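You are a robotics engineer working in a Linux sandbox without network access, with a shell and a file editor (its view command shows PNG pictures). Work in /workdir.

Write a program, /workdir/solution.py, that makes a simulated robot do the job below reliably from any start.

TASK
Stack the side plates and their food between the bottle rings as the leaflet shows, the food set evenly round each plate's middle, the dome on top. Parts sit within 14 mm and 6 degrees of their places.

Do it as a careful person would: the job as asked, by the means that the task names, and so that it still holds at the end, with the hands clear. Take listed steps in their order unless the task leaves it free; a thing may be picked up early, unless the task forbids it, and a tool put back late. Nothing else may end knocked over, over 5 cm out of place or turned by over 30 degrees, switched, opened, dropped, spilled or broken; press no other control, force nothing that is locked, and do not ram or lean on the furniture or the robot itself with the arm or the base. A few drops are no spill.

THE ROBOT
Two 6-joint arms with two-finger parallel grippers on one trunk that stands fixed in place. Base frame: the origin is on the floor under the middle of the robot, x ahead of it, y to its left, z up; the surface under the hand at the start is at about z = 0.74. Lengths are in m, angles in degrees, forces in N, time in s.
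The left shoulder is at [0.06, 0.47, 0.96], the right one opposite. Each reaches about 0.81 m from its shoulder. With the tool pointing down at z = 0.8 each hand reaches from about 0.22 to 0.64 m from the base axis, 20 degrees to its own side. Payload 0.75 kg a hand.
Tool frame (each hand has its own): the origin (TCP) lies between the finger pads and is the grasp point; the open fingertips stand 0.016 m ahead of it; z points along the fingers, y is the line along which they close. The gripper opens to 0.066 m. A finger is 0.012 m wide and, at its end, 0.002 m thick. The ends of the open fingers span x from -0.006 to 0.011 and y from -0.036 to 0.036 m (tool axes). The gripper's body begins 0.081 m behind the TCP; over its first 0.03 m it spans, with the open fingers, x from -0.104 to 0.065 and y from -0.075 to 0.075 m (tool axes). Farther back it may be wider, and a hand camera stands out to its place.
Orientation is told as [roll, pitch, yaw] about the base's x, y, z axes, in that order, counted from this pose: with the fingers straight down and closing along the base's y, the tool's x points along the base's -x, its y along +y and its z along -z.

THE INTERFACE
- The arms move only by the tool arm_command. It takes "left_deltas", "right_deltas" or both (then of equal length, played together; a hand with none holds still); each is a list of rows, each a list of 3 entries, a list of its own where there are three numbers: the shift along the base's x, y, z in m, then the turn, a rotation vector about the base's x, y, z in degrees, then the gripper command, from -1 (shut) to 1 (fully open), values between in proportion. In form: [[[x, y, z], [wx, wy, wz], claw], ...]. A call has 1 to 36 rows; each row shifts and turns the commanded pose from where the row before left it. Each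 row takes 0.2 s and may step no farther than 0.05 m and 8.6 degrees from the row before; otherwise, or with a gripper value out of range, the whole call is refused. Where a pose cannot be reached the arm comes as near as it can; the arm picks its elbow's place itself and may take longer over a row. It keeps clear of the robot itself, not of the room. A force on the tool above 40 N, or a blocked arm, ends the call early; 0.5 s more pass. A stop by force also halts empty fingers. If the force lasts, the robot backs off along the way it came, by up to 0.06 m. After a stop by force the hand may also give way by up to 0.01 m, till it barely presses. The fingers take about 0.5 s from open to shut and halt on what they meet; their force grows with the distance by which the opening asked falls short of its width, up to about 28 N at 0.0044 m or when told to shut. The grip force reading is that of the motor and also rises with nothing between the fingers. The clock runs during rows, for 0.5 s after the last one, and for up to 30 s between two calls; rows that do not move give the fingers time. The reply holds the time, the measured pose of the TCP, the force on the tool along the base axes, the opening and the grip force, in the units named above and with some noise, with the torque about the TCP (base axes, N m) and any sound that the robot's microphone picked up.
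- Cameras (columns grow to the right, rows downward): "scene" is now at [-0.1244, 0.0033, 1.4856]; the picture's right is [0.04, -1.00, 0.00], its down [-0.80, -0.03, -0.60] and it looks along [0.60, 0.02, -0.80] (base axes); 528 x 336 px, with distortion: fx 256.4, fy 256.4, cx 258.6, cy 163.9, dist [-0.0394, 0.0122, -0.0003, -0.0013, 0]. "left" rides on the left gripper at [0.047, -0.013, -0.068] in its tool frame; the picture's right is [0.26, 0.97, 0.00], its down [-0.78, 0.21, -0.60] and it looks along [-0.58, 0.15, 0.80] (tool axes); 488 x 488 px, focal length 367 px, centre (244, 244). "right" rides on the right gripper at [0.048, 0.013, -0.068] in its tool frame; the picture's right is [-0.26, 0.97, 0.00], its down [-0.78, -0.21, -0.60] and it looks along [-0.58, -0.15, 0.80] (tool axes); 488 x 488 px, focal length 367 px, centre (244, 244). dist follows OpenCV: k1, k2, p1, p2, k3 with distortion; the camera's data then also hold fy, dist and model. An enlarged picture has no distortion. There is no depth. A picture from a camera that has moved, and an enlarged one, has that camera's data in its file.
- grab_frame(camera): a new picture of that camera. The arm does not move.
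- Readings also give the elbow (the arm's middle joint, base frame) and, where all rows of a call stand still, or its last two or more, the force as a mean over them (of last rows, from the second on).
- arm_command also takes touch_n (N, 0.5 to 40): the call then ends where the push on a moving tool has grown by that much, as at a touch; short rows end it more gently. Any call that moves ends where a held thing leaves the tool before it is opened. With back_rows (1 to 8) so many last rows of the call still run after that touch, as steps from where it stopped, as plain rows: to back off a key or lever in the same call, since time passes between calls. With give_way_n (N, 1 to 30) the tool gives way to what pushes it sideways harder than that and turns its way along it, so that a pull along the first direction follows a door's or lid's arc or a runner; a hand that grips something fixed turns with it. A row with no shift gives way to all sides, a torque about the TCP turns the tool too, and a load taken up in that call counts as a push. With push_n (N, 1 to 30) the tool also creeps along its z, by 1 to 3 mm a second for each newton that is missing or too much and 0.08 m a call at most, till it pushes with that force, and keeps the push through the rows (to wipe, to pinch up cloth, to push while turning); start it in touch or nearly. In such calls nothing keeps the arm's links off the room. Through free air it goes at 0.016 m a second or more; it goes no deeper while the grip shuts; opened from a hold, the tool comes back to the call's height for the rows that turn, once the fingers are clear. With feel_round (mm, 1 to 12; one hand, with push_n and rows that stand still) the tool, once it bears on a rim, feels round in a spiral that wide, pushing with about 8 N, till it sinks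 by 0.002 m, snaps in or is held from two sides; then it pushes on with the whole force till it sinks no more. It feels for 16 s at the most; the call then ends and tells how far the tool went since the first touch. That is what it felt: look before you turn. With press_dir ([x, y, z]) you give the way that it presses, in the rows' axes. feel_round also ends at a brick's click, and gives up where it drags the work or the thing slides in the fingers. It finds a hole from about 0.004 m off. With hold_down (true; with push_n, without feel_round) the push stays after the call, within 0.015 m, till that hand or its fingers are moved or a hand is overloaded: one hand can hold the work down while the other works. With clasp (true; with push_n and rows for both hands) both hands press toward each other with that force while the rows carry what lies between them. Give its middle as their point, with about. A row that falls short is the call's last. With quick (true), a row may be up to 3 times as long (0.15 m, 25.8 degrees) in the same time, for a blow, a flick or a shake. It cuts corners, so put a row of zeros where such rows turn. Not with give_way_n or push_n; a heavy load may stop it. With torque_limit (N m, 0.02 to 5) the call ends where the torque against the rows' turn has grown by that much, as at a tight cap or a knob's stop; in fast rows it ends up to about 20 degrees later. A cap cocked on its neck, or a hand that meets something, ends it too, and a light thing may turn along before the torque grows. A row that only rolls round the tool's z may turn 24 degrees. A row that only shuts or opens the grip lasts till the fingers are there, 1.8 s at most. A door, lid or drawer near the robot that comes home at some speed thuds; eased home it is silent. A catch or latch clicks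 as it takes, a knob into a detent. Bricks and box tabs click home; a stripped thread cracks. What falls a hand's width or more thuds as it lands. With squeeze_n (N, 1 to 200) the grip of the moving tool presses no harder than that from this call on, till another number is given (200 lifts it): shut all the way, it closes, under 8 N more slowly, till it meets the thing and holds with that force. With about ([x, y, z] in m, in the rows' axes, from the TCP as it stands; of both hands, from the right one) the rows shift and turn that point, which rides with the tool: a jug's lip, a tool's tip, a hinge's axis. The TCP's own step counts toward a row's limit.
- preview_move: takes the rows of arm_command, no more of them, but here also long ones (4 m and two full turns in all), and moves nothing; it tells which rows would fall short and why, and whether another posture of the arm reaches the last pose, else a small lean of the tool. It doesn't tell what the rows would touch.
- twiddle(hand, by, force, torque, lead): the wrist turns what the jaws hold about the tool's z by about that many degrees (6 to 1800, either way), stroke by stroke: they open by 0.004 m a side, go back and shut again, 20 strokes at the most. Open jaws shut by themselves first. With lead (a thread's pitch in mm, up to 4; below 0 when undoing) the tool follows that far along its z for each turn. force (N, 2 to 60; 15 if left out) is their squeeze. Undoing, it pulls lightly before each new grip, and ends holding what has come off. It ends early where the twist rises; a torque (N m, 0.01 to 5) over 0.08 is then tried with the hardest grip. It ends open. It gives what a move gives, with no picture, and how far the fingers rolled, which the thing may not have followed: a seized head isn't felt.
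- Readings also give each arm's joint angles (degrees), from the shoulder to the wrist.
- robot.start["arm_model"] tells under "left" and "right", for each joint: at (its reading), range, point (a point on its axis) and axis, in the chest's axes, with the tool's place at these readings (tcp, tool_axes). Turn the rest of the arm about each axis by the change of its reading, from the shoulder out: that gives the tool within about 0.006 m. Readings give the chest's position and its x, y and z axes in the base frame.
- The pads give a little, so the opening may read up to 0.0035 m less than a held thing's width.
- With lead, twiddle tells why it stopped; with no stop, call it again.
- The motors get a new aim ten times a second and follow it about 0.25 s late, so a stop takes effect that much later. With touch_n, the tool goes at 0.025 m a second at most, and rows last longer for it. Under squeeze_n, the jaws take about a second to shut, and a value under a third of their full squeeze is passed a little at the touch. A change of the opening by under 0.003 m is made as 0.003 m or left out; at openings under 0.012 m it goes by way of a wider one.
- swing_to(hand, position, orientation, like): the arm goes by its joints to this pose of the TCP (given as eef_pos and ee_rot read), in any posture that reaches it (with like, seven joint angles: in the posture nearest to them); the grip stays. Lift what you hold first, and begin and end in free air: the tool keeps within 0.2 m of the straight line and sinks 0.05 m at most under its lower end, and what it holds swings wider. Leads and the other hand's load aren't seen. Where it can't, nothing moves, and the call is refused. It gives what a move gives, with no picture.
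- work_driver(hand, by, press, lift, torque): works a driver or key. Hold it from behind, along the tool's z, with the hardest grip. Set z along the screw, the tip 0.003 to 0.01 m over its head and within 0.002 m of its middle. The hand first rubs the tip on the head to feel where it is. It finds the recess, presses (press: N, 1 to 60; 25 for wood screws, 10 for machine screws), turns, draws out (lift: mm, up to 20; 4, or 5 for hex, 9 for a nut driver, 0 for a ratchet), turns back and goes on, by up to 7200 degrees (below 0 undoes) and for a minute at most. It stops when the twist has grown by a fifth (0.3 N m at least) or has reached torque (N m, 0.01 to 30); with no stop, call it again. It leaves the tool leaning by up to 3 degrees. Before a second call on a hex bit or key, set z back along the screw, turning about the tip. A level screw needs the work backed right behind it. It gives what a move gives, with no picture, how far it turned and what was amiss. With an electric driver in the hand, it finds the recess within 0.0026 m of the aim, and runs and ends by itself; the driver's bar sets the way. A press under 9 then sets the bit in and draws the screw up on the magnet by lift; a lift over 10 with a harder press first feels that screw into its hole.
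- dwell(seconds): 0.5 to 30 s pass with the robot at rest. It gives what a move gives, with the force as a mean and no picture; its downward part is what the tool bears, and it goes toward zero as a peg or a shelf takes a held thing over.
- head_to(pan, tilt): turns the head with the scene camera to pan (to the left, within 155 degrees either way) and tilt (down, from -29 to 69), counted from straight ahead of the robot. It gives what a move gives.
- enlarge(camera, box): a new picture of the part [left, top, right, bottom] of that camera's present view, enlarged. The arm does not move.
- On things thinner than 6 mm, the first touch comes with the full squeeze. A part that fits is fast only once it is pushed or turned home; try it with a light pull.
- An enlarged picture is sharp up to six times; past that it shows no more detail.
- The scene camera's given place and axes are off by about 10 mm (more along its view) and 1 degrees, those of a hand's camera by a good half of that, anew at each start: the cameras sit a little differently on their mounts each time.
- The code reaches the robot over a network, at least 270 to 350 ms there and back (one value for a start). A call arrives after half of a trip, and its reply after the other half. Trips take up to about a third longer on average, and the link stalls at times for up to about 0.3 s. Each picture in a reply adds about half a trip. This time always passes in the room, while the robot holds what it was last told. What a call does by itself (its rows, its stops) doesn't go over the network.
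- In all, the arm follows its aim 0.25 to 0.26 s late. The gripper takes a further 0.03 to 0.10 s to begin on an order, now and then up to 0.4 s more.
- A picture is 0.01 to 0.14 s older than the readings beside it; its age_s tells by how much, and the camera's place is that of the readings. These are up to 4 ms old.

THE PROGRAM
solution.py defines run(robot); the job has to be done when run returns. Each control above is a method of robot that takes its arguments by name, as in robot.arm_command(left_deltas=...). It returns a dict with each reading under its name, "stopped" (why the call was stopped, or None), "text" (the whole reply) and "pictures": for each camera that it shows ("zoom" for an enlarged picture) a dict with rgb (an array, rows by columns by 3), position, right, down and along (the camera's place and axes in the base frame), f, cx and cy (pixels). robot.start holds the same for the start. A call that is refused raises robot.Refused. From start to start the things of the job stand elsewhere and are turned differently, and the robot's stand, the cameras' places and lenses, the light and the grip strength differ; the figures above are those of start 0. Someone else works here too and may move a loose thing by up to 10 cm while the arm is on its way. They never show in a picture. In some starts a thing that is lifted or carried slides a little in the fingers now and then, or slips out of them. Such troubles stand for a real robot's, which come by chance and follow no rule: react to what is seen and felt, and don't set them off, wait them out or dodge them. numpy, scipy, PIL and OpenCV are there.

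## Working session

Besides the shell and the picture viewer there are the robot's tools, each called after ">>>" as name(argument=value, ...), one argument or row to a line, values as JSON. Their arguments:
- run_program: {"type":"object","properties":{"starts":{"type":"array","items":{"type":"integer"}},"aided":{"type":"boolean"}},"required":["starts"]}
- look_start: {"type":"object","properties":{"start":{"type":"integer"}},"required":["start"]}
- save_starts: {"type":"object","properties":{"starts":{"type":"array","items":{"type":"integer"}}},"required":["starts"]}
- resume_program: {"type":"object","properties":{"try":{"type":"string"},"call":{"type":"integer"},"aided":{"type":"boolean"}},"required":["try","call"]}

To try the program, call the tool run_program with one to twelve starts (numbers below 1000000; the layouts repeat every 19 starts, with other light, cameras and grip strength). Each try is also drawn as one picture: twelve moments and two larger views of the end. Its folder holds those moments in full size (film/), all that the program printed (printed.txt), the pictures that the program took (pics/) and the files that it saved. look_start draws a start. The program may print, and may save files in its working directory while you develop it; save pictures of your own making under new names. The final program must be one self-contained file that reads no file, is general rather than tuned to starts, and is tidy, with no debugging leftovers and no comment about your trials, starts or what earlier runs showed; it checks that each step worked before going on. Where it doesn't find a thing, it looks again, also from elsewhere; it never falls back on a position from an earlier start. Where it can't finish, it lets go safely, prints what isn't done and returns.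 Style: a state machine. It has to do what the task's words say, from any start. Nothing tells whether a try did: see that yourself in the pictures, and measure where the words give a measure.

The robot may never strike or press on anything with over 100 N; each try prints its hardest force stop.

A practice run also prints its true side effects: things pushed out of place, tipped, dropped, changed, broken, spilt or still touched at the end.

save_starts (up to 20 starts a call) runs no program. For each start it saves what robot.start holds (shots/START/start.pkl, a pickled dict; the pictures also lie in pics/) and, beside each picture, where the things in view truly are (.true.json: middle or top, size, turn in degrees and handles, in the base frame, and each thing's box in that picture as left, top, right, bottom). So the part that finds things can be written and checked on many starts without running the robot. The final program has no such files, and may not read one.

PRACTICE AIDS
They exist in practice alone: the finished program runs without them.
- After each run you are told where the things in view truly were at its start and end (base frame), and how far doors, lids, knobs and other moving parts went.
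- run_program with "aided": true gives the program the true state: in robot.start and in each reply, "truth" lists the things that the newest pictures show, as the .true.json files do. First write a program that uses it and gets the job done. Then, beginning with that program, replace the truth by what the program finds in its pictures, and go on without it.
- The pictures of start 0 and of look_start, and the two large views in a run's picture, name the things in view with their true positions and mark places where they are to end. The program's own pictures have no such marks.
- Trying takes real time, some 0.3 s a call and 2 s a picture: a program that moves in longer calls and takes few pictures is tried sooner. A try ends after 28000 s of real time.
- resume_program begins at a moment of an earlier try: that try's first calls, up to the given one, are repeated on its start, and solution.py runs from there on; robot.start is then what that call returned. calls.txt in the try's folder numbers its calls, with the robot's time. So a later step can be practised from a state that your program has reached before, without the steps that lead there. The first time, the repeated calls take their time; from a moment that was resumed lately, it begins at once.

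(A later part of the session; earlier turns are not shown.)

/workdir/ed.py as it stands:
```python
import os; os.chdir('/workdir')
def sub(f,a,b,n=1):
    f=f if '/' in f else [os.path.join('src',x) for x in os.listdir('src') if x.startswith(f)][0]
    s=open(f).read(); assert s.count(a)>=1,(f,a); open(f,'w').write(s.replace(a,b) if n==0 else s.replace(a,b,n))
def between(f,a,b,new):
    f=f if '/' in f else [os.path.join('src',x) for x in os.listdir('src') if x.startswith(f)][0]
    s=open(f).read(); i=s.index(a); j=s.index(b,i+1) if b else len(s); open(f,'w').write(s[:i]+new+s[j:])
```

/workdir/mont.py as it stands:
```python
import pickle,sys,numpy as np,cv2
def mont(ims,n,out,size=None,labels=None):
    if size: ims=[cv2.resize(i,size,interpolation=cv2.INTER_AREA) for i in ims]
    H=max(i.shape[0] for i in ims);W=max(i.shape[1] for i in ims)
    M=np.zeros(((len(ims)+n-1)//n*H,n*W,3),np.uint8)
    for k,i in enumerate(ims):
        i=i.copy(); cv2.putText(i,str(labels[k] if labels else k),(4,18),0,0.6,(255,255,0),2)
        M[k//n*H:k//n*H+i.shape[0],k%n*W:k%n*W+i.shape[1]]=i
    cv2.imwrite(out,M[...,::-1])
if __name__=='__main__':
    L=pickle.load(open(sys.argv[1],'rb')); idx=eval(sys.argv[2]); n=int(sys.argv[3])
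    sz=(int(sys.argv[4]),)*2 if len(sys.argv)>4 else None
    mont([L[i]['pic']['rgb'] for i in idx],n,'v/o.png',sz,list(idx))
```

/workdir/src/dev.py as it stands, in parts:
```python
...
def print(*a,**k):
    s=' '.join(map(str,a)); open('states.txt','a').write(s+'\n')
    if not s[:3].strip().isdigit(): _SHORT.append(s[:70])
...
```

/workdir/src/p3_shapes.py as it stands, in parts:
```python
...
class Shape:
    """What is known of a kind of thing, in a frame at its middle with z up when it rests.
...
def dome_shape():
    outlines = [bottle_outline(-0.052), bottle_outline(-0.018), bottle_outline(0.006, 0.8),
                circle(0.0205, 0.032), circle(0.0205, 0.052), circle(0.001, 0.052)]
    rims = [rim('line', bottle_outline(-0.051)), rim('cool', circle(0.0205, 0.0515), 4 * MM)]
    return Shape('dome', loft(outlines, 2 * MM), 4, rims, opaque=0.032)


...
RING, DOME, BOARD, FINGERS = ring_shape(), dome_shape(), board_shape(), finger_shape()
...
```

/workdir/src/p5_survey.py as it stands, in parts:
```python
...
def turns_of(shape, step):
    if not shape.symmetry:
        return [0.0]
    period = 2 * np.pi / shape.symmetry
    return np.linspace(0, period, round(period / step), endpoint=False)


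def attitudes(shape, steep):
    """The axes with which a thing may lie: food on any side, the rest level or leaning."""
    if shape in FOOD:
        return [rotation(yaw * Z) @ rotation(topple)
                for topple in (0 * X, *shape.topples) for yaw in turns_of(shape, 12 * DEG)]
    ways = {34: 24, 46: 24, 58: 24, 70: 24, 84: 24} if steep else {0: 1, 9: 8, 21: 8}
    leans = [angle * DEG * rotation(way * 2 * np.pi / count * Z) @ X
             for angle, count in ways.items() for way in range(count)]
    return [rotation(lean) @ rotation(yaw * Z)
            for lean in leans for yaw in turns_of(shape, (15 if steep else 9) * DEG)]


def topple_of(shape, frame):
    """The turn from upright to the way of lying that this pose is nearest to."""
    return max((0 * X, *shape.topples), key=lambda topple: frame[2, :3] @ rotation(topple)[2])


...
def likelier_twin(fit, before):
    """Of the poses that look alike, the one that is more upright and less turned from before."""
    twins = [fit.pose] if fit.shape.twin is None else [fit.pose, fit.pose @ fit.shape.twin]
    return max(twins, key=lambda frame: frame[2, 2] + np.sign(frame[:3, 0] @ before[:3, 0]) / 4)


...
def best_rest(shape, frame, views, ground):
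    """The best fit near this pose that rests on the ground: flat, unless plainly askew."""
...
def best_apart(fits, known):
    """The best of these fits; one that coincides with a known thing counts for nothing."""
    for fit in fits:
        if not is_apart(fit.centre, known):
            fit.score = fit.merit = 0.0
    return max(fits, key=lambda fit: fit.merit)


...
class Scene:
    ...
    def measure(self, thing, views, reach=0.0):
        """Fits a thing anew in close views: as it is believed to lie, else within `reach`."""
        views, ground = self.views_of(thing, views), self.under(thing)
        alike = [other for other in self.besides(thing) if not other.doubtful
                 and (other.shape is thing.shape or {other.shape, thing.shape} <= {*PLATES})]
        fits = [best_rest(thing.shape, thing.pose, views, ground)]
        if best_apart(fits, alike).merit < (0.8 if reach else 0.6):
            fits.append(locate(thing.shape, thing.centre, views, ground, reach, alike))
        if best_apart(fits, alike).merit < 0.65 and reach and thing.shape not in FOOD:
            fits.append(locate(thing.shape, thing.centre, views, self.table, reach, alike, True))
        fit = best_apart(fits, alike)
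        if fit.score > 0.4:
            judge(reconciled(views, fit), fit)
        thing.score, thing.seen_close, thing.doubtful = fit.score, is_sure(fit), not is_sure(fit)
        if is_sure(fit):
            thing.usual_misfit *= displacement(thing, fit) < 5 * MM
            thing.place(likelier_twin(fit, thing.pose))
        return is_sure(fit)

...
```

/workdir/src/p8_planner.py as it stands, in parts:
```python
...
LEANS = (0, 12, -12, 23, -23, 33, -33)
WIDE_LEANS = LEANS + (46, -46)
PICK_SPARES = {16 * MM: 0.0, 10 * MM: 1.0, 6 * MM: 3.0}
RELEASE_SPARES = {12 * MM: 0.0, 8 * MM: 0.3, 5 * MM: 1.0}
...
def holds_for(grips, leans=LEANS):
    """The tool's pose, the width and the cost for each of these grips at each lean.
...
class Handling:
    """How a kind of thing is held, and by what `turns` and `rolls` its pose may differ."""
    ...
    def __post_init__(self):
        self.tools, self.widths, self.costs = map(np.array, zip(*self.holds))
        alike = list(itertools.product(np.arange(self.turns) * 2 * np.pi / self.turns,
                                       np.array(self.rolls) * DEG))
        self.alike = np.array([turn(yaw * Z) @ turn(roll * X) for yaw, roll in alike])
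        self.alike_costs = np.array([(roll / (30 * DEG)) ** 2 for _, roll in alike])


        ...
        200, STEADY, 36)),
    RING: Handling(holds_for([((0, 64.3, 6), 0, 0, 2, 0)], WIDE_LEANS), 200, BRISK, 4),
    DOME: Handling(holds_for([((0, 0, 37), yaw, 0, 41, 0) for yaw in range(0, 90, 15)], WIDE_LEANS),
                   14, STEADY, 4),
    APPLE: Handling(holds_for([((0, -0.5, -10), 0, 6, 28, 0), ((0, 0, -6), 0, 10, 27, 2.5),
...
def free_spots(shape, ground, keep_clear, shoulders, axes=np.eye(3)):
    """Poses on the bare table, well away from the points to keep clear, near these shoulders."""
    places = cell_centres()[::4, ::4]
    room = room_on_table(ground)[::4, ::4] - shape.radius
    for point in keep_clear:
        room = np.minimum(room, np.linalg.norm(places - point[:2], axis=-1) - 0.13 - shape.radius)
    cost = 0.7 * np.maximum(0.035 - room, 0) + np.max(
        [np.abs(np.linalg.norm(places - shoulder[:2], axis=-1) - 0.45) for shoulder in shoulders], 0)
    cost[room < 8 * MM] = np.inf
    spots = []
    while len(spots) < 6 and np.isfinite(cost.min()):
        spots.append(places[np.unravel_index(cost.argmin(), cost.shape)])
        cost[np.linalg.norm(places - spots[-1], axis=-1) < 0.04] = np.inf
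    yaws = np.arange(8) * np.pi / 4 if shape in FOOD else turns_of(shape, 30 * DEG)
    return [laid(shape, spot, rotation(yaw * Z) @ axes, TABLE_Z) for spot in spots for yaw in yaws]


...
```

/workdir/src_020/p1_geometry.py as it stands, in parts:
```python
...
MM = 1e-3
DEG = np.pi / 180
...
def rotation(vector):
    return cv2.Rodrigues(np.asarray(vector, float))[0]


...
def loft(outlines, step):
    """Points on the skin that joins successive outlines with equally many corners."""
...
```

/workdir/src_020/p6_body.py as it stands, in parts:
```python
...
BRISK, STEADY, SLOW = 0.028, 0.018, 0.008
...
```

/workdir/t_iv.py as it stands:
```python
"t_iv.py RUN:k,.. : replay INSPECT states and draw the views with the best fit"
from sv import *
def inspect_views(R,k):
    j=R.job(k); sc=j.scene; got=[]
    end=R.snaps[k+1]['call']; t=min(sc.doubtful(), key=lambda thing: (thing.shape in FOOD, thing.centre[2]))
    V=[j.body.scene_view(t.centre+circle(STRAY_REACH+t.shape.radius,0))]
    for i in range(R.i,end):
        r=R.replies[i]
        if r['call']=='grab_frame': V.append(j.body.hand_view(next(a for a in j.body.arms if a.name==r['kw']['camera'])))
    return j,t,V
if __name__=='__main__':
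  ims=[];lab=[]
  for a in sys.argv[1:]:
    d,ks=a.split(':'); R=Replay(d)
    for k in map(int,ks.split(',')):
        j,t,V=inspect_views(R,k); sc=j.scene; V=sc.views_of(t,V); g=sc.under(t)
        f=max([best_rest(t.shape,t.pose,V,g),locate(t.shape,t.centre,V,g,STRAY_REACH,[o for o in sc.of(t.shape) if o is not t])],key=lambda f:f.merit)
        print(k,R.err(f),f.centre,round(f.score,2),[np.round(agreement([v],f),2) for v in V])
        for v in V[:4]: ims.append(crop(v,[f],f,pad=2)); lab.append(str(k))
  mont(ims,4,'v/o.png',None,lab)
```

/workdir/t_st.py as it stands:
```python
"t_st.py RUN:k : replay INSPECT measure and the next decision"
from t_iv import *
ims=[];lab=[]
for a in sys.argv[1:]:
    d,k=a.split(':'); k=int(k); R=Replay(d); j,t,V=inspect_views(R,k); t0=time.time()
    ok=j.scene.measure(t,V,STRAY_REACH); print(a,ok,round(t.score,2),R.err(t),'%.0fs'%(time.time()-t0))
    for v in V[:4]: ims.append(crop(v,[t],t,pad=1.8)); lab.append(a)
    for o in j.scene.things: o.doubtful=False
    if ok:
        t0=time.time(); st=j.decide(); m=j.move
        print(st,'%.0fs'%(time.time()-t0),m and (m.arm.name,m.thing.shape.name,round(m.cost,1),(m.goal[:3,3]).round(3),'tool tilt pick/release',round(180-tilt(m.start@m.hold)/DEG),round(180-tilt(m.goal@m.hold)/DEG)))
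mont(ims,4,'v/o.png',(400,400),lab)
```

```bash
cd /workdir; for s in 86 90 96 97 88 92 93; do echo "== $s"; awk '/INJECTED drop at .*10[4-9]/{f=1} f' runs/021_start$s/states.txt | grep -v -E "decide +\[" | cut -c1-190 | head -${N:-14}; done
```

```text
== 86
carry: INJECTED drop at [ 43. -34. 105.]
201 c942 recover  dome(81 -77 158 y0 t0/126) open 52.5 [0s]
202 c944 survey   n=14 ?dome(81 -77 158 y0 t0/126) [1s]
204 c950 inspect  dome(81 -77 158 y0 t0/126) -> dome(-65 -5 24 y39 t76/126) s0.60  [35s]
205 c959 survey   n=14 ?dome(-65 -5 24 y39 t76/126) [1s]
207 c963 inspect  dome(-65 -5 24 y39 t76/126) -> dome(-65 -5 24 y39 t76/126) s0.36 REMOVED [36s]
208 c974 survey   n=14 ?dome(11 -34 5 y-30 t0/126) [1s]
210 c978 inspect  dome(11 -34 5 y-30 t0/126) -> dome(-83 -8 61 y0 t54/126) s0.75  [35s]
211 c986 survey   n=14 dome(-83 -8 61 y0 t54/126) [1s]
212 c990 decide   right dome cost 3.4 w41/57 to [ 44.9 -45.2  93. ] tilt 54>0 [0s]
213 c990 approach dome(-82 -9 61 y0 t54/126) open 65.7 s0.80 [2s]
214 c998 grip     dome(-82 -9 61 y0 t54/126) open 0.0 F[ 2.  2. -2.] [0s]
grip: the fingers did not close on the dome
215 c1006 recover  dome(-82 -9 61 y0 t54/126) open 53.5 [0s]
== 90
carry: INJECTED drop at [ 50.  30. 105.]
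352 c1646 recover  dome(123 186 158 y8 t0/126) open 53.1 [0s]
353 c1648 survey   n=14 ?dome(123 186 158 y8 t0/126) [1s]
355 c1654 inspect  dome(123 186 158 y8 t0/126) -> dome(123 186 158 y8 t0/126) s0.51 REMOVED [37s]
356 c1662 survey   n=14 ?dome(28 32 5 y31 t0/126) [2s]
358 c1666 inspect  dome(28 32 5 y31 t0/126) -> dome(-69 38 61 y-0 t54/126) s0.75  [37s]
359 c1675 survey   n=14 dome(-69 38 61 y-0 t54/126) [1s]
360 c1679 decide   left dome cost 2.8 w41/57 to [53.3 40.9 93. ] tilt 54>0 [0s]
361 c1679 approach dome(-20 -6 32 y21 t39/126) open 66.0 s0.51 [3s]
approach: the dome is not where it was seen
362 c1688 recover  dome(-20 -6 32 y21 t39/126) open 66.0 [0s]
363 c1690 survey   n=14 ?dome(-20 -6 32 y21 t39/126) [1s]
365 c1695 inspect  dome(-20 -6 32 y21 t39/126) -> dome(-69 38 61 y-0 t54/126) s0.73  [38s]
366 c1704 survey   n=14 dome(-69 38 61 y-0 t54/126) [1s]
== 96
carry: INJECTED drop at [ 44. -51. 106.]
135 c656 recover  dome(3 -273 161 y22 t0/118) open 53.1 [0s]
136 c658 survey   n=14 ?dome(3 -273 161 y22 t0/118) [1s]
138 c664 inspect  dome(3 -273 161 y22 t0/118) -> dome(3 -273 161 y22 t0/118) s0.50 REMOVED [45s]
139 c675 survey   n=14 ?dome(-93 39 10 y18 t0/118) [2s]
141 c679 inspect  dome(-93 39 10 y18 t0/118) -> dome(-93 39 10 y18 t0/118) s0.25 REMOVED [44s]
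142 c689 survey   n=13  [1s]
144 c693 search   n=13  [7s]
145 c719 survey   n=14 ?dome(-93 39 10 y19 t0/118) [2s]
147 c723 inspect  dome(-93 39 10 y19 t0/118) -> dome(-93 39 10 y19 t0/118) s0.24 REMOVED [39s]
148 c734 survey   n=13  [2s]
150 c738 search   n=14 ?dome(-55 49 10 y12 t0/118) [6s]
151 c760 survey   n=14 ?dome(-55 49 10 y12 t0/118) [1s]
153 c764 inspect  dome(-55 49 10 y12 t0/118) -> dome(-55 49 10 y12 t0/118) s0.38 REMOVED [40s]
== 97
carry: INJECTED drop at [ 45. -46. 105.]
160 c767 recover  dome(120 -133 159 y-11 t0/126) open 53.2 [0s]
161 c769 survey   n=14 pale(-6 2 7 y0 t0/0) ?dome(120 -133 159 y-11 t0/126) appl(-0 -3 -1 y0 t0/0) [1s]
163 c775 inspect  dome(120 -133 159 y-11 t0/126) -> dome(120 -133 159 y-11 t0/126) s0.56 REMOVED [39s]
164 c784 survey   n=14 pale(-6 2 7 y0 t0/0) appl(-0 -3 -1 y0 t0/0) ?dome(8 -48 5 y-30 t0/126) [2s]
166 c788 inspect  dome(8 -48 5 y-30 t0/126) -> dome(-81 -16 60 y-0 t54/126) s0.65  [38s]
167 c797 survey   n=14 pale(-6 2 7 y0 t0/0) appl(-0 -3 -1 y0 t0/0) dome(-81 -16 60 y-0 t54/126) [1s]
Not done (no hand can bring the dome to its place). Still to be stacked: dome.
169 c801 finish   [0s]
moves 20 mishaps 3 calls 802 sim 1663.0 real 1890
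== 88
carry: INJECTED drop at [ 45. -54. 105.]
220 c1052 recover  dome(201 -28 194 y24 t0/71) open 52.5 [0s]
221 c1054 survey   n=14 ?dome(201 -28 194 y24 t0/71) [1s]
223 c1060 inspect  dome(201 -28 194 y24 t0/71) -> dome(201 -28 194 y24 t0/71) s0.54 REMOVED [34s]
224 c1071 survey   n=13  [1s]
226 c1075 search   n=13  [8s]
227 c1106 survey   n=13  [2s]
229 c1110 search   n=13  [7s]
230 c1139 survey   n=13  [2s]
232 c1143 search   n=13  [8s]
233 c1172 survey   n=13  [2s]
235 c1176 search   n=13  [8s]
236 c1206 survey   n=13  [1s]
238 c1210 search   n=13  [0s]
== 92
carry: INJECTED drop at [ 41. -55. 107.]
135 c644 recover  dome(158 -180 204 y-0 t1/68) open 52.9 [0s]
136 c646 survey   n=14 ?dome(158 -180 204 y-0 t1/68) [1s]
138 c652 inspect  dome(158 -180 204 y-0 t1/68) -> dome(158 -180 204 y-0 t1/68) s0.51 REMOVED [44s]
139 c662 survey   n=13  [2s]
141 c666 search   n=13  [8s]
142 c698 survey   n=13  [2s]
144 c702 search   n=13  [9s]
145 c735 survey   n=13  [2s]
147 c739 search   n=13  [9s]
148 c770 survey   n=13  [2s]
150 c774 search   n=13  [8s]
151 c803 survey   n=13  [2s]
153 c807 search   n=13  [0s]
== 93
carry: INJECTED drop at [ 43. -56. 106.]
253 c1152 recover  dome(182 -49 194 y-20 t0/72) open 53.1 [0s]
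254 c1154 survey   n=14 bott(-2 7 1 y-1 t0/0) bott(-5 4 3 y5 t0/0) ?dome(182 -49 194 y-20 t0/72) brow(-3 8 2 y-1 t0/0) brow(-4 6 2 y-0 t0/0) [1s]
256 c1160 inspect  dome(182 -49 194 y-20 t0/72) -> dome(182 -49 194 y-20 t0/72) s0.57 REMOVED [36s]
257 c1170 survey   n=14 bott(-2 7 1 y-1 t0/0) bott(-5 4 3 y5 t0/0) brow(-3 8 2 y-1 t0/0) brow(-4 6 2 y-0 t0/0) ?dome(333 -167 202 y26 t12/72) [2s]
259 c1174 inspect  dome(333 -167 202 y26 t12/72) -> dome(333 -167 202 y26 t12/72) s0.47 REMOVED [42s]
260 c1183 survey   n=13 bott(-2 7 1 y-1 t0/0) bott(-5 4 3 y5 t0/0) brow(-3 8 2 y-1 t0/0) brow(-4 6 2 y-0 t0/0) [2s]
262 c1187 search   n=14 bott(-2 7 1 y-1 t0/0) bott(-5 4 3 y5 t0/0) brow(-3 8 2 y-1 t0/0) brow(-4 6 2 y-0 t0/0) ?dome(135 436 51 y-25 t0/72) [1s]
263 c1190 survey   n=14 bott(-2 7 1 y-1 t0/0) bott(-5 4 3 y5 t0/0) brow(-3 8 2 y-1 t0/0) brow(-4 6 2 y-0 t0/0) ?dome(135 436 51 y-25 t0/72) [1s]
265 c1194 inspect  dome(135 436 51 y-25 t0/72) -> dome(135 436 51 y-25 t0/72) s0.27 REMOVED [34s]
266 c1203 survey   n=13 bott(-2 7 1 y-1 t0/0) bott(-5 4 3 y5 t0/0) brow(-3 8 2 y-1 t0/0) brow(-4 6 2 y-0 t0/0) [1s]
268 c1207 search   n=13 bott(-2 7 1 y-1 t0/0) bott(-5 4 3 y5 t0/0) brow(-3 8 2 y-1 t0/0) brow(-4 6 2 y-0 t0/0) [8s]
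269 c1240 survey   n=14 bott(-2 7 1 y-1 t0/0) bott(-5 4 3 y5 t0/0) brow(-3 8 2 y-1 t0/0) brow(-4 6 2 y-0 t0/0) ?dome(326 -157 202 y22 t19/72) [1s]
271 c1244 inspect  dome(326 -157 202 y22 t19/72) -> dome(326 -157 202 y22 t19/72) s0.47 REMOVED [32s]
```

```bash
cd /workdir && python3 - <<'E'
from mont import mont
import cv2,glob
ims=[];lab=[]
for s in (86,88,90,92,93,95,96,97):
    f=sorted(glob.glob(f'runs/021_start{s}/film/*'))
    print(s,[x.split('/')[-1] for x in f][-4:])
    ims.append(cv2.imread(f[-1])[...,::-1].copy()); lab.append(str(s))
print(ims[0].shape)
mont(ims,3,'v/o.png',(640,480),lab)
E
```

```text
86 ['08_1671s.png', '09_2086s.png', '10_2715s.png', '11_3227s.png']
88 ['08_1401s.png', '09_1726s.png', '10_2130s.png', '11_2609s.png']
90 ['08_3248s.png', '09_3822s.png', '10_4478s.png', '11_5205s.png']
92 ['08_1084s.png', '09_1269s.png', '10_1576s.png', '11_1838s.png']
93 ['08_1490s.png', '09_2039s.png', '10_2529s.png', '11_3063s.png']
95 ['08_1568s.png', '09_1937s.png', '10_2521s.png', '11_2980s.png']
96 ['08_1290s.png', '09_1634s.png', '10_1912s.png', '11_2248s.png']
97 ['08_1027s.png', '09_1203s.png', '10_1486s.png', '11_1695s.png']
(400, 640, 3)
```

View /workdir/v/o.png

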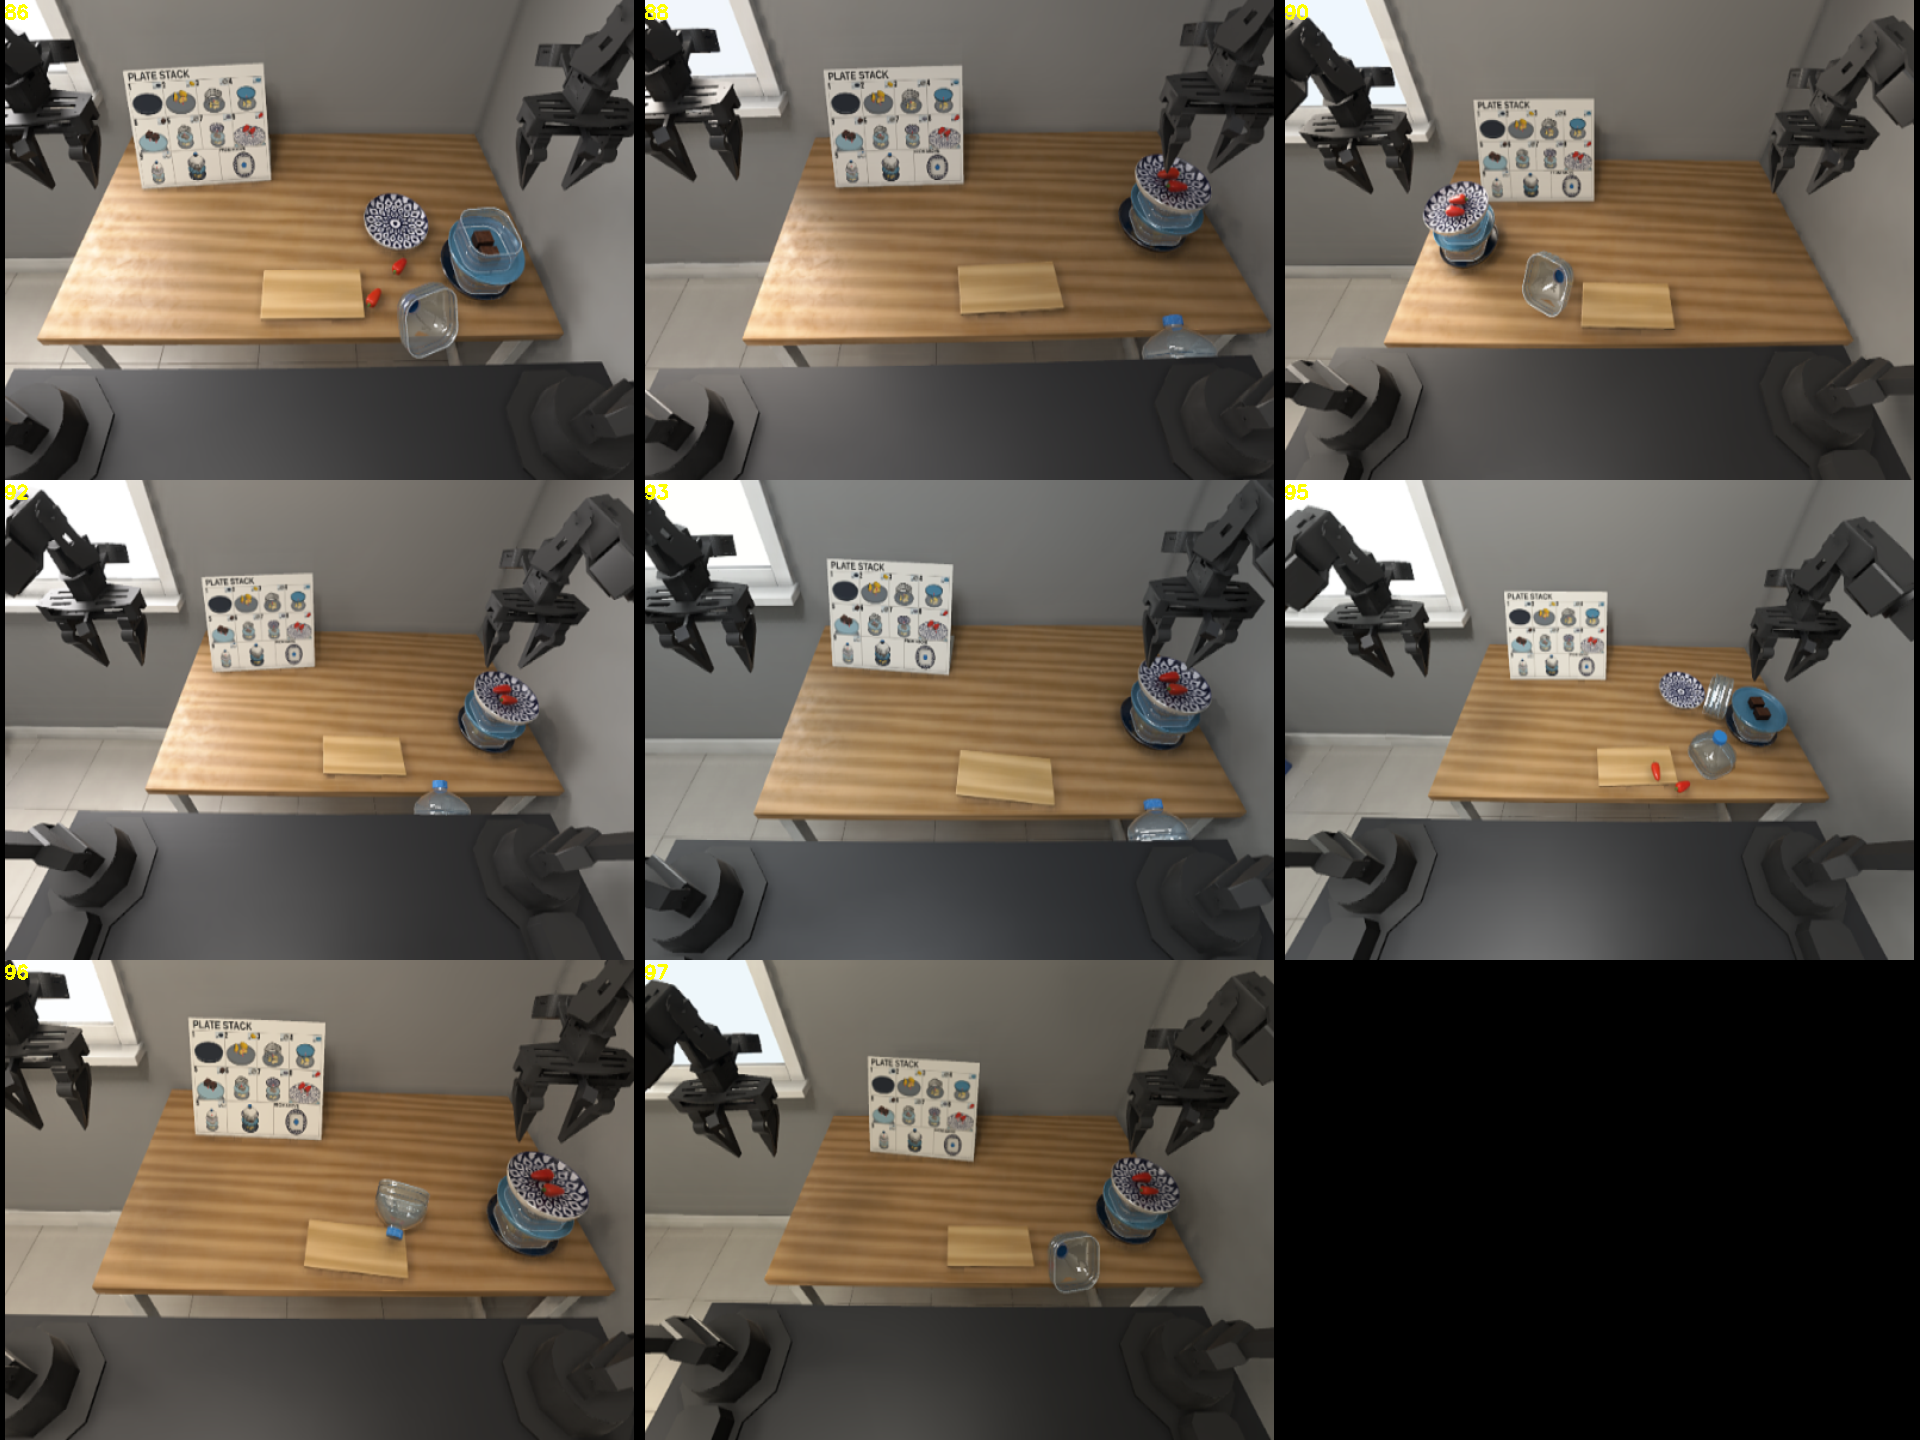

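```bash
cd /workdir && awk '/INJECTED/{f=1} f' runs/021_start95/states.txt | grep -v -E "decide +\[" | cut -c1-170 | head -70; echo; grep -n -B3 -A3 "no sure grasp" runs/021_start91/states.txt | cut -c1-170
```

```text
carry: INJECTED drop at [ 52. -45.  89.]
 63 c334 recover  pale(-20 -0 23 y0 t2/33) open 17.2 [0s]
 64 c336 survey   n=14 ?pale(-20 -0 23 y0 t2/33) ?bott(-3 8 -1 y2 t0/0) ?dome(31 -20 -0 y-4 t0/0) [1s]
 66 c342 inspect  bott(-3 8 -1 y2 t0/0) -> bott(-5 -0 0 y-0 t0/0) s0.96  [1s]
 67 c352 survey   n=14 ?pale(-20 -0 23 y0 t2/33) ?dome(31 -20 -0 y-4 t0/0) [1s]
 69 c356 inspect  dome(31 -20 -0 y-4 t0/0) -> dome(-6 0 -0 y-1 t0/0) s0.84  [15s]
 70 c364 survey   n=14 ?pale(-20 -0 23 y0 t2/33) [1s]
 72 c368 inspect  pale(-20 -0 23 y0 t2/33) -> pale(-6 -0 0 y0 t33/33) s0.94  [3s]
 73 c378 survey   n=14  [1s]
 74 c382 decide   right pale blue plate cost 1.4 w4/20 to [ 52.9 -61.2  81.6] tilt 33>0 [0s]
 75 c382 approach pale(-6 -0 0 y0 t33/33) open 66.0 s0.90 [1s]
 76 c390 grip     pale(-4 -0 0 y0 t33/33) open 5.0 F[-10.   0.   0.] [0s]
 77 c397 lift     pale(-6 1 3 y0 t42/41) open 6.6 F[  3.  -2. -10.] [0s]
 78 c400 carry    pale(-6 0 1 y0 t0/1) open 5.6 F[11.  2. -7.] [1s]
 79 c408 set_down pale(-6 -0 2 y0 t1/0) open 16.5 goal-err pale(-8 1 0 y0 t0/0) F[ 0.  0. -5.] [0s]
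 80 c414 check    pale(-7 1 1 y0 t0/0) open 66.0 s0.89 goal-err pale(-8 1 0 y0 t0/0) [0s]
 81 c417 survey   n=14  [1s]
 82 c422 decide   right brownie cost 1.9 w45/61 to [ 55.3 -61.2  82.5] tilt 26>0 [2s]
 83 c422 approach brow(-5 0 -1 y-1 t20/18) open 66.0 s0.84 [2s]
 84 c434 grip     brow(-7 -1 -1 y-1 t20/19) open 38.9 F[-6. -3.  4.] [0s]
 85 c438 lift     brow(-5 -1 -0 y-0 t20/19) open 38.3 F[-1.  0. -6.] [0s]
 86 c441 carry    brow(-4 -1 -0 y-1 t0/0) open 38.3 F[13. -1. -4.] [0s]
 87 c444 set_down brow(-4 0 -2 y-1 t0/0) open 57.4 goal-err brow(-4 -1 0 y-1 t0/0) F[11. -4. -3.] [0s]
 88 c449 check    brow(-6 -0 1 y0 t0/0) open 66.0 s0.92 goal-err brow(-4 -1 0 y-1 t0/0) [0s]
 89 c452 survey   n=14  [1s]
 90 c457 decide   right brownie cost 1.9 w45/61 to [ 50.7 -61.2  82.5] tilt 21>0 [1s]
 91 c457 approach brow(-5 1 -1 y-0 t18/20) open 66.0 s0.85 [1s]
 92 c465 grip     brow(-5 1 -1 y-0 t18/19) open 38.9 F[2. 2. 3.] [0s]
 93 c471 lift     brow(-5 -0 -1 y-0 t17/19) open 38.9 F[ 0. -2. -6.] [0s]
 94 c474 carry    brow(-6 -0 -0 y-0 t0/2) open 38.9 F[ 0. -2.  3.] [0s]
 95 c479 set_down brow(-5 -0 -0 y0 t0/0) open 56.8 goal-err brow(-4 0 0 y-0 t0/0) F[ 8. -3. -4.] [0s]
 96 c484 check    brow(-5 -0 1 y0 t0/0) open 66.0 s0.86 goal-err brow(-4 0 0 y-0 t0/0) [0s]
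 97 c487 survey   n=14  [1s]
 98 c493 decide   left bottle ring cost 3.7 w2/18 to [38.5  6.9 77. ] tilt 0>0 [0s]
 99 c493 approach bott(-5 4 1 y-0 t0/0) open 66.0 s0.95 [1s]
100 c501 grip     bott(-5 1 1 y-0 t0/0) open 2.0 F[ 0. -0. -0.] [0s]
101 c507 lift     bott(-5 3 2 y0 t0/0) open 2.0 F[ 0. -0. -6.] [0s]
102 c510 carry    bott(-6 3 1 y-0 t0/0) open 2.0 F[-9.  9.  1.] [1s]
103 c513 set_down bott(-5 2 1 y0 t0/0) open 13.9 goal-err bott(-5 2 0 y0 t0/0) F[ 1.  1. -5.] [0s]
104 c519 check    bott(-5 2 -0 y-0 t0/0) open 66.0 s0.94 goal-err bott(-5 2 0 y0 t0/0) [0s]
105 c522 survey   n=14  [1s]
106 c527 decide   right bottle ring cost 0.8 w2/18 to [ 53.  -61.2  84.2] tilt 0>0 [0s]
107 c527 approach bott(-5 2 1 y0 t0/0) open 66.0 s0.93 [1s]
108 c535 grip     bott(-5 3 1 y0 t0/0) open 2.0 F[-6. -9.  2.] [0s]
109 c542 lift     bott(-6 2 1 y0 t1/1) open 2.0 F[-0.  1. -5.] [0s]
110 c545 carry    bott(-210 544 -21 y-7 t1/90) open 0.0 F[ 5. -1. -3.] [0s]
carry: INJECTED drop at [ 49. -56.  95.]
111 c550 recover  bott(-35 -72 55 y29 t1/90) open 13.9 [0s]
112 c552 survey   n=14 ?bott(-35 -72 55 y29 t1/90) [1s]
114 c558 inspect  bott(-35 -72 55 y29 t1/90) -> bott(-6 -0 0 y-0 t90/90) s0.84  [46s]
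115 c568 survey   n=14  [1s]
116 c572 decide   right bottle ring cost 9.7 w2/18 to [ 53.  -61.2  84.2] tilt 90>0 [0s]
117 c572 approach bott(-5 -1 -1 y-0 t90/90) open 66.0 s0.86 [2s]
approach: there is no sure grasp on the bottle ring
118 c592 recover  bott(-5 -1 -1 y-0 t90/90) open 66.0 [0s]
119 c594 survey   n=14  [1s]
120 c599 decide   right bottle ring cost 11.3 w2/18 to [ 53.  -61.2  84.2] tilt 90>0 [0s]
121 c599 approach bott(-5 -1 -0 y-0 t90/90) open 66.0 s0.84 [2s]
approach: there is no sure grasp on the bottle ring
122 c618 recover  bott(-5 -1 -0 y-0 t90/90) open 66.0 [0s]
123 c620 survey   n=14  [1s]
124 c625 decide   right bottle ring cost 11.7 w2/18 to [ 53.  -61.2  84.2] tilt 90>0 [0s]
125 c625 approach bott(-5 -1 -0 y-0 t90/90) open 66.0 s0.85 [2s]
approach: there is no sure grasp on the bottle ring
126 c646 recover  bott(-5 -1 -0 y-0 t90/90) open 66.0 [0s]
127 c648 survey   n=14  [1s]
128 c653 decide   right bottle ring cost 13.2 w2/18 to [ 53.  -61.2  84.2] tilt 90>0 [0s]
129 c653 approach bott(-5 -1 -1 y-0 t90/90) open 66.0 s0.85 [2s]
approach: there is no sure grasp on the bottle ring
130 c675 recover  bott(-5 -1 -1 y-0 t90/90) open 66.0 [0s]

240-233 c1111 survey   n=14  [1s]
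241-234 c1116 decide   right patterned plate cost 2.1 w4/20 to [ 52.1 -50.6  88.2] tilt 7>0 [0s]
242-235 c1116 approach patt(1 -1 4 y0 t7/7) open 65.9 s0.58 [3s]
243:approach: there is no sure grasp on the patterned plate
244-236 c1130 recover  patt(1 -1 4 y0 t7/7) open 65.9 [0s]
245-237 c1132 survey   n=14  [1s]
246-238 c1138 decide   right patterned plate cost 2.0 w4/20 to [ 52.1 -50.6  88.2] tilt 7>0 [0s]
--
332-324 c1540 survey   n=14  [1s]
333-325 c1545 decide   right patterned plate cost 1.8 w4/20 to [ 52.1 -50.6  88.2] tilt 0>0 [0s]
334-326 c1545 approach patt(6 -1 -0 y0 t0/0) open 65.3 s0.68 [3s]
335:approach: there is no sure grasp on the patterned plate
336-327 c1558 recover  patt(6 -1 -0 y0 t0/0) open 65.3 [0s]
337-328 c1560 survey   n=14  [1s]
338-329 c1566 decide   right patterned plate cost 1.9 w4/20 to [ 52.1 -50.6  88.2] tilt 0>0 [0s]
```

```bash
cd /workdir && cat > /tmp/e.py <<'E'
import sys; sys.path.insert(0,'/workdir')
from ed import *
sub('p3',"    return Shape('dome', loft(outlines, 2 * MM), 4, rims, opaque=0.032)","""    topples = tuple(126 * DEG * axis for axis in (X, Y, -X, -Y))
    return Shape('dome', loft(outlines, 2 * MM), 4, rims, topples=topples, opaque=0.032)""")
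between('p5',"def attitudes(shape, steep):","def topple_of",'''def attitudes(shape, steep):
    """The axes with which a thing may lie: on any of its sides, or leaning in so many ways."""
    ways = dict.fromkeys(range(34, 90, 13), 24) if steep else {9: 8, 21: 8}
    leans = [angle * DEG * rotation(way * 2 * np.pi / count * Z) @ X
             for angle, count in ways.items() for way in range(count) if shape not in FOOD]
    yaws = [rotation(yaw * Z) for yaw in turns_of(shape, (15 if steep else 10) * DEG)]
    return ([yaw @ rotation(topple) for topple in (0 * X, *shape.topples) for yaw in yaws]
            + [rotation(lean) @ yaw for lean in leans for yaw in yaws])


''')
sub('p5',"    return max(twins, key=lambda frame: frame[2, 2] + np.sign(frame[:3, 0] @ before[:3, 0]) / 4)","    return max(twins, key=lambda frame: frame[2, 2] + (frame * before)[:3, :3].sum() / 8)")
sub('p5',"""        fits = [best_rest(thing.shape, thing.pose, views, ground)]
        if best_apart(fits, alike).merit < (0.8 if reach else 0.6):""","""        fits = [best_rest(thing.shape, thing.pose, views, ground)]
        fits[0].merit += 0.02
        if best_apart(fits, alike).merit < (0.82 if reach else 0.62):""")
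sub('p8',"WIDE_LEANS = LEANS + (46, -46)\n","")
sub('p8',"""    RING: Handling(holds_for([((0, 64.3, 6), 0, 0, 2, 0)], WIDE_LEANS), 200, BRISK, 4),""","""    RING: Handling(holds_for([((0, 64.3, 6), 0, 0, 2, 0)], LEANS + (46, -46)),
                   200, BRISK, 4, rolls=(0, 180)),""")
sub('p8',"for yaw in range(0, 90, 15)], WIDE_LEANS),\n                   14, STEADY, 4),","for yaw in range(0, 90, 15)],\n                             LEANS + (50, -50, 82, -82)), 14, STEADY, 4),")
sub('p8',"np.array([(roll / (30 * DEG)) ** 2 for _, roll in alike])","np.array([(np.sin(roll) / 0.5) ** 2 for _, roll in alike])")
sub('p8',"""    yaws = np.arange(8) * np.pi / 4 if shape in FOOD else turns_of(shape, 30 * DEG)
""","""    yaws = np.arange(8 if shape.symmetry else 1) * np.pi / 4
""")
E
python3 /tmp/e.py; python3 t_st.py 021_start86:204 021_start90:355 021_start96:138 021_start96:141 021_start97:163 021_start95:114
```

```text
021_start86:204 False 0.56 [ 81.2 -76.8 158.4   0.    0.4 126. ] 35s
021_start90:355 False 0.51 [122.9 186.2 157.7   8.2   0.1 126. ] 35s
021_start96:138 False 0.5 [   2.6 -273.4  161.2   22.5    0.5  118. ] 35s
021_start96:141 True 0.65 [  5.9   1.3   0.9   0.3 117.8 118. ] 33s
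State.APPROACH 12s ('right', 'dome', np.float64(11.7), array([ 0.457, -0.363,  0.821]), 'tool tilt pick/release', 36, 84)
021_start97:163 False 0.49 [ 120.  -133.3  158.6  -10.7    0.2  126. ] 35s
021_start95:114 True 0.84 [-5.7 -0.2  0.1 -0.4 90.1 90. ] 39s
State.APPROACH 0s ('right', 'bottle ring', np.float64(9.8), array([ 0.53 , -0.612,  0.842]), 'tool tilt pick/release', 59, 46)
```

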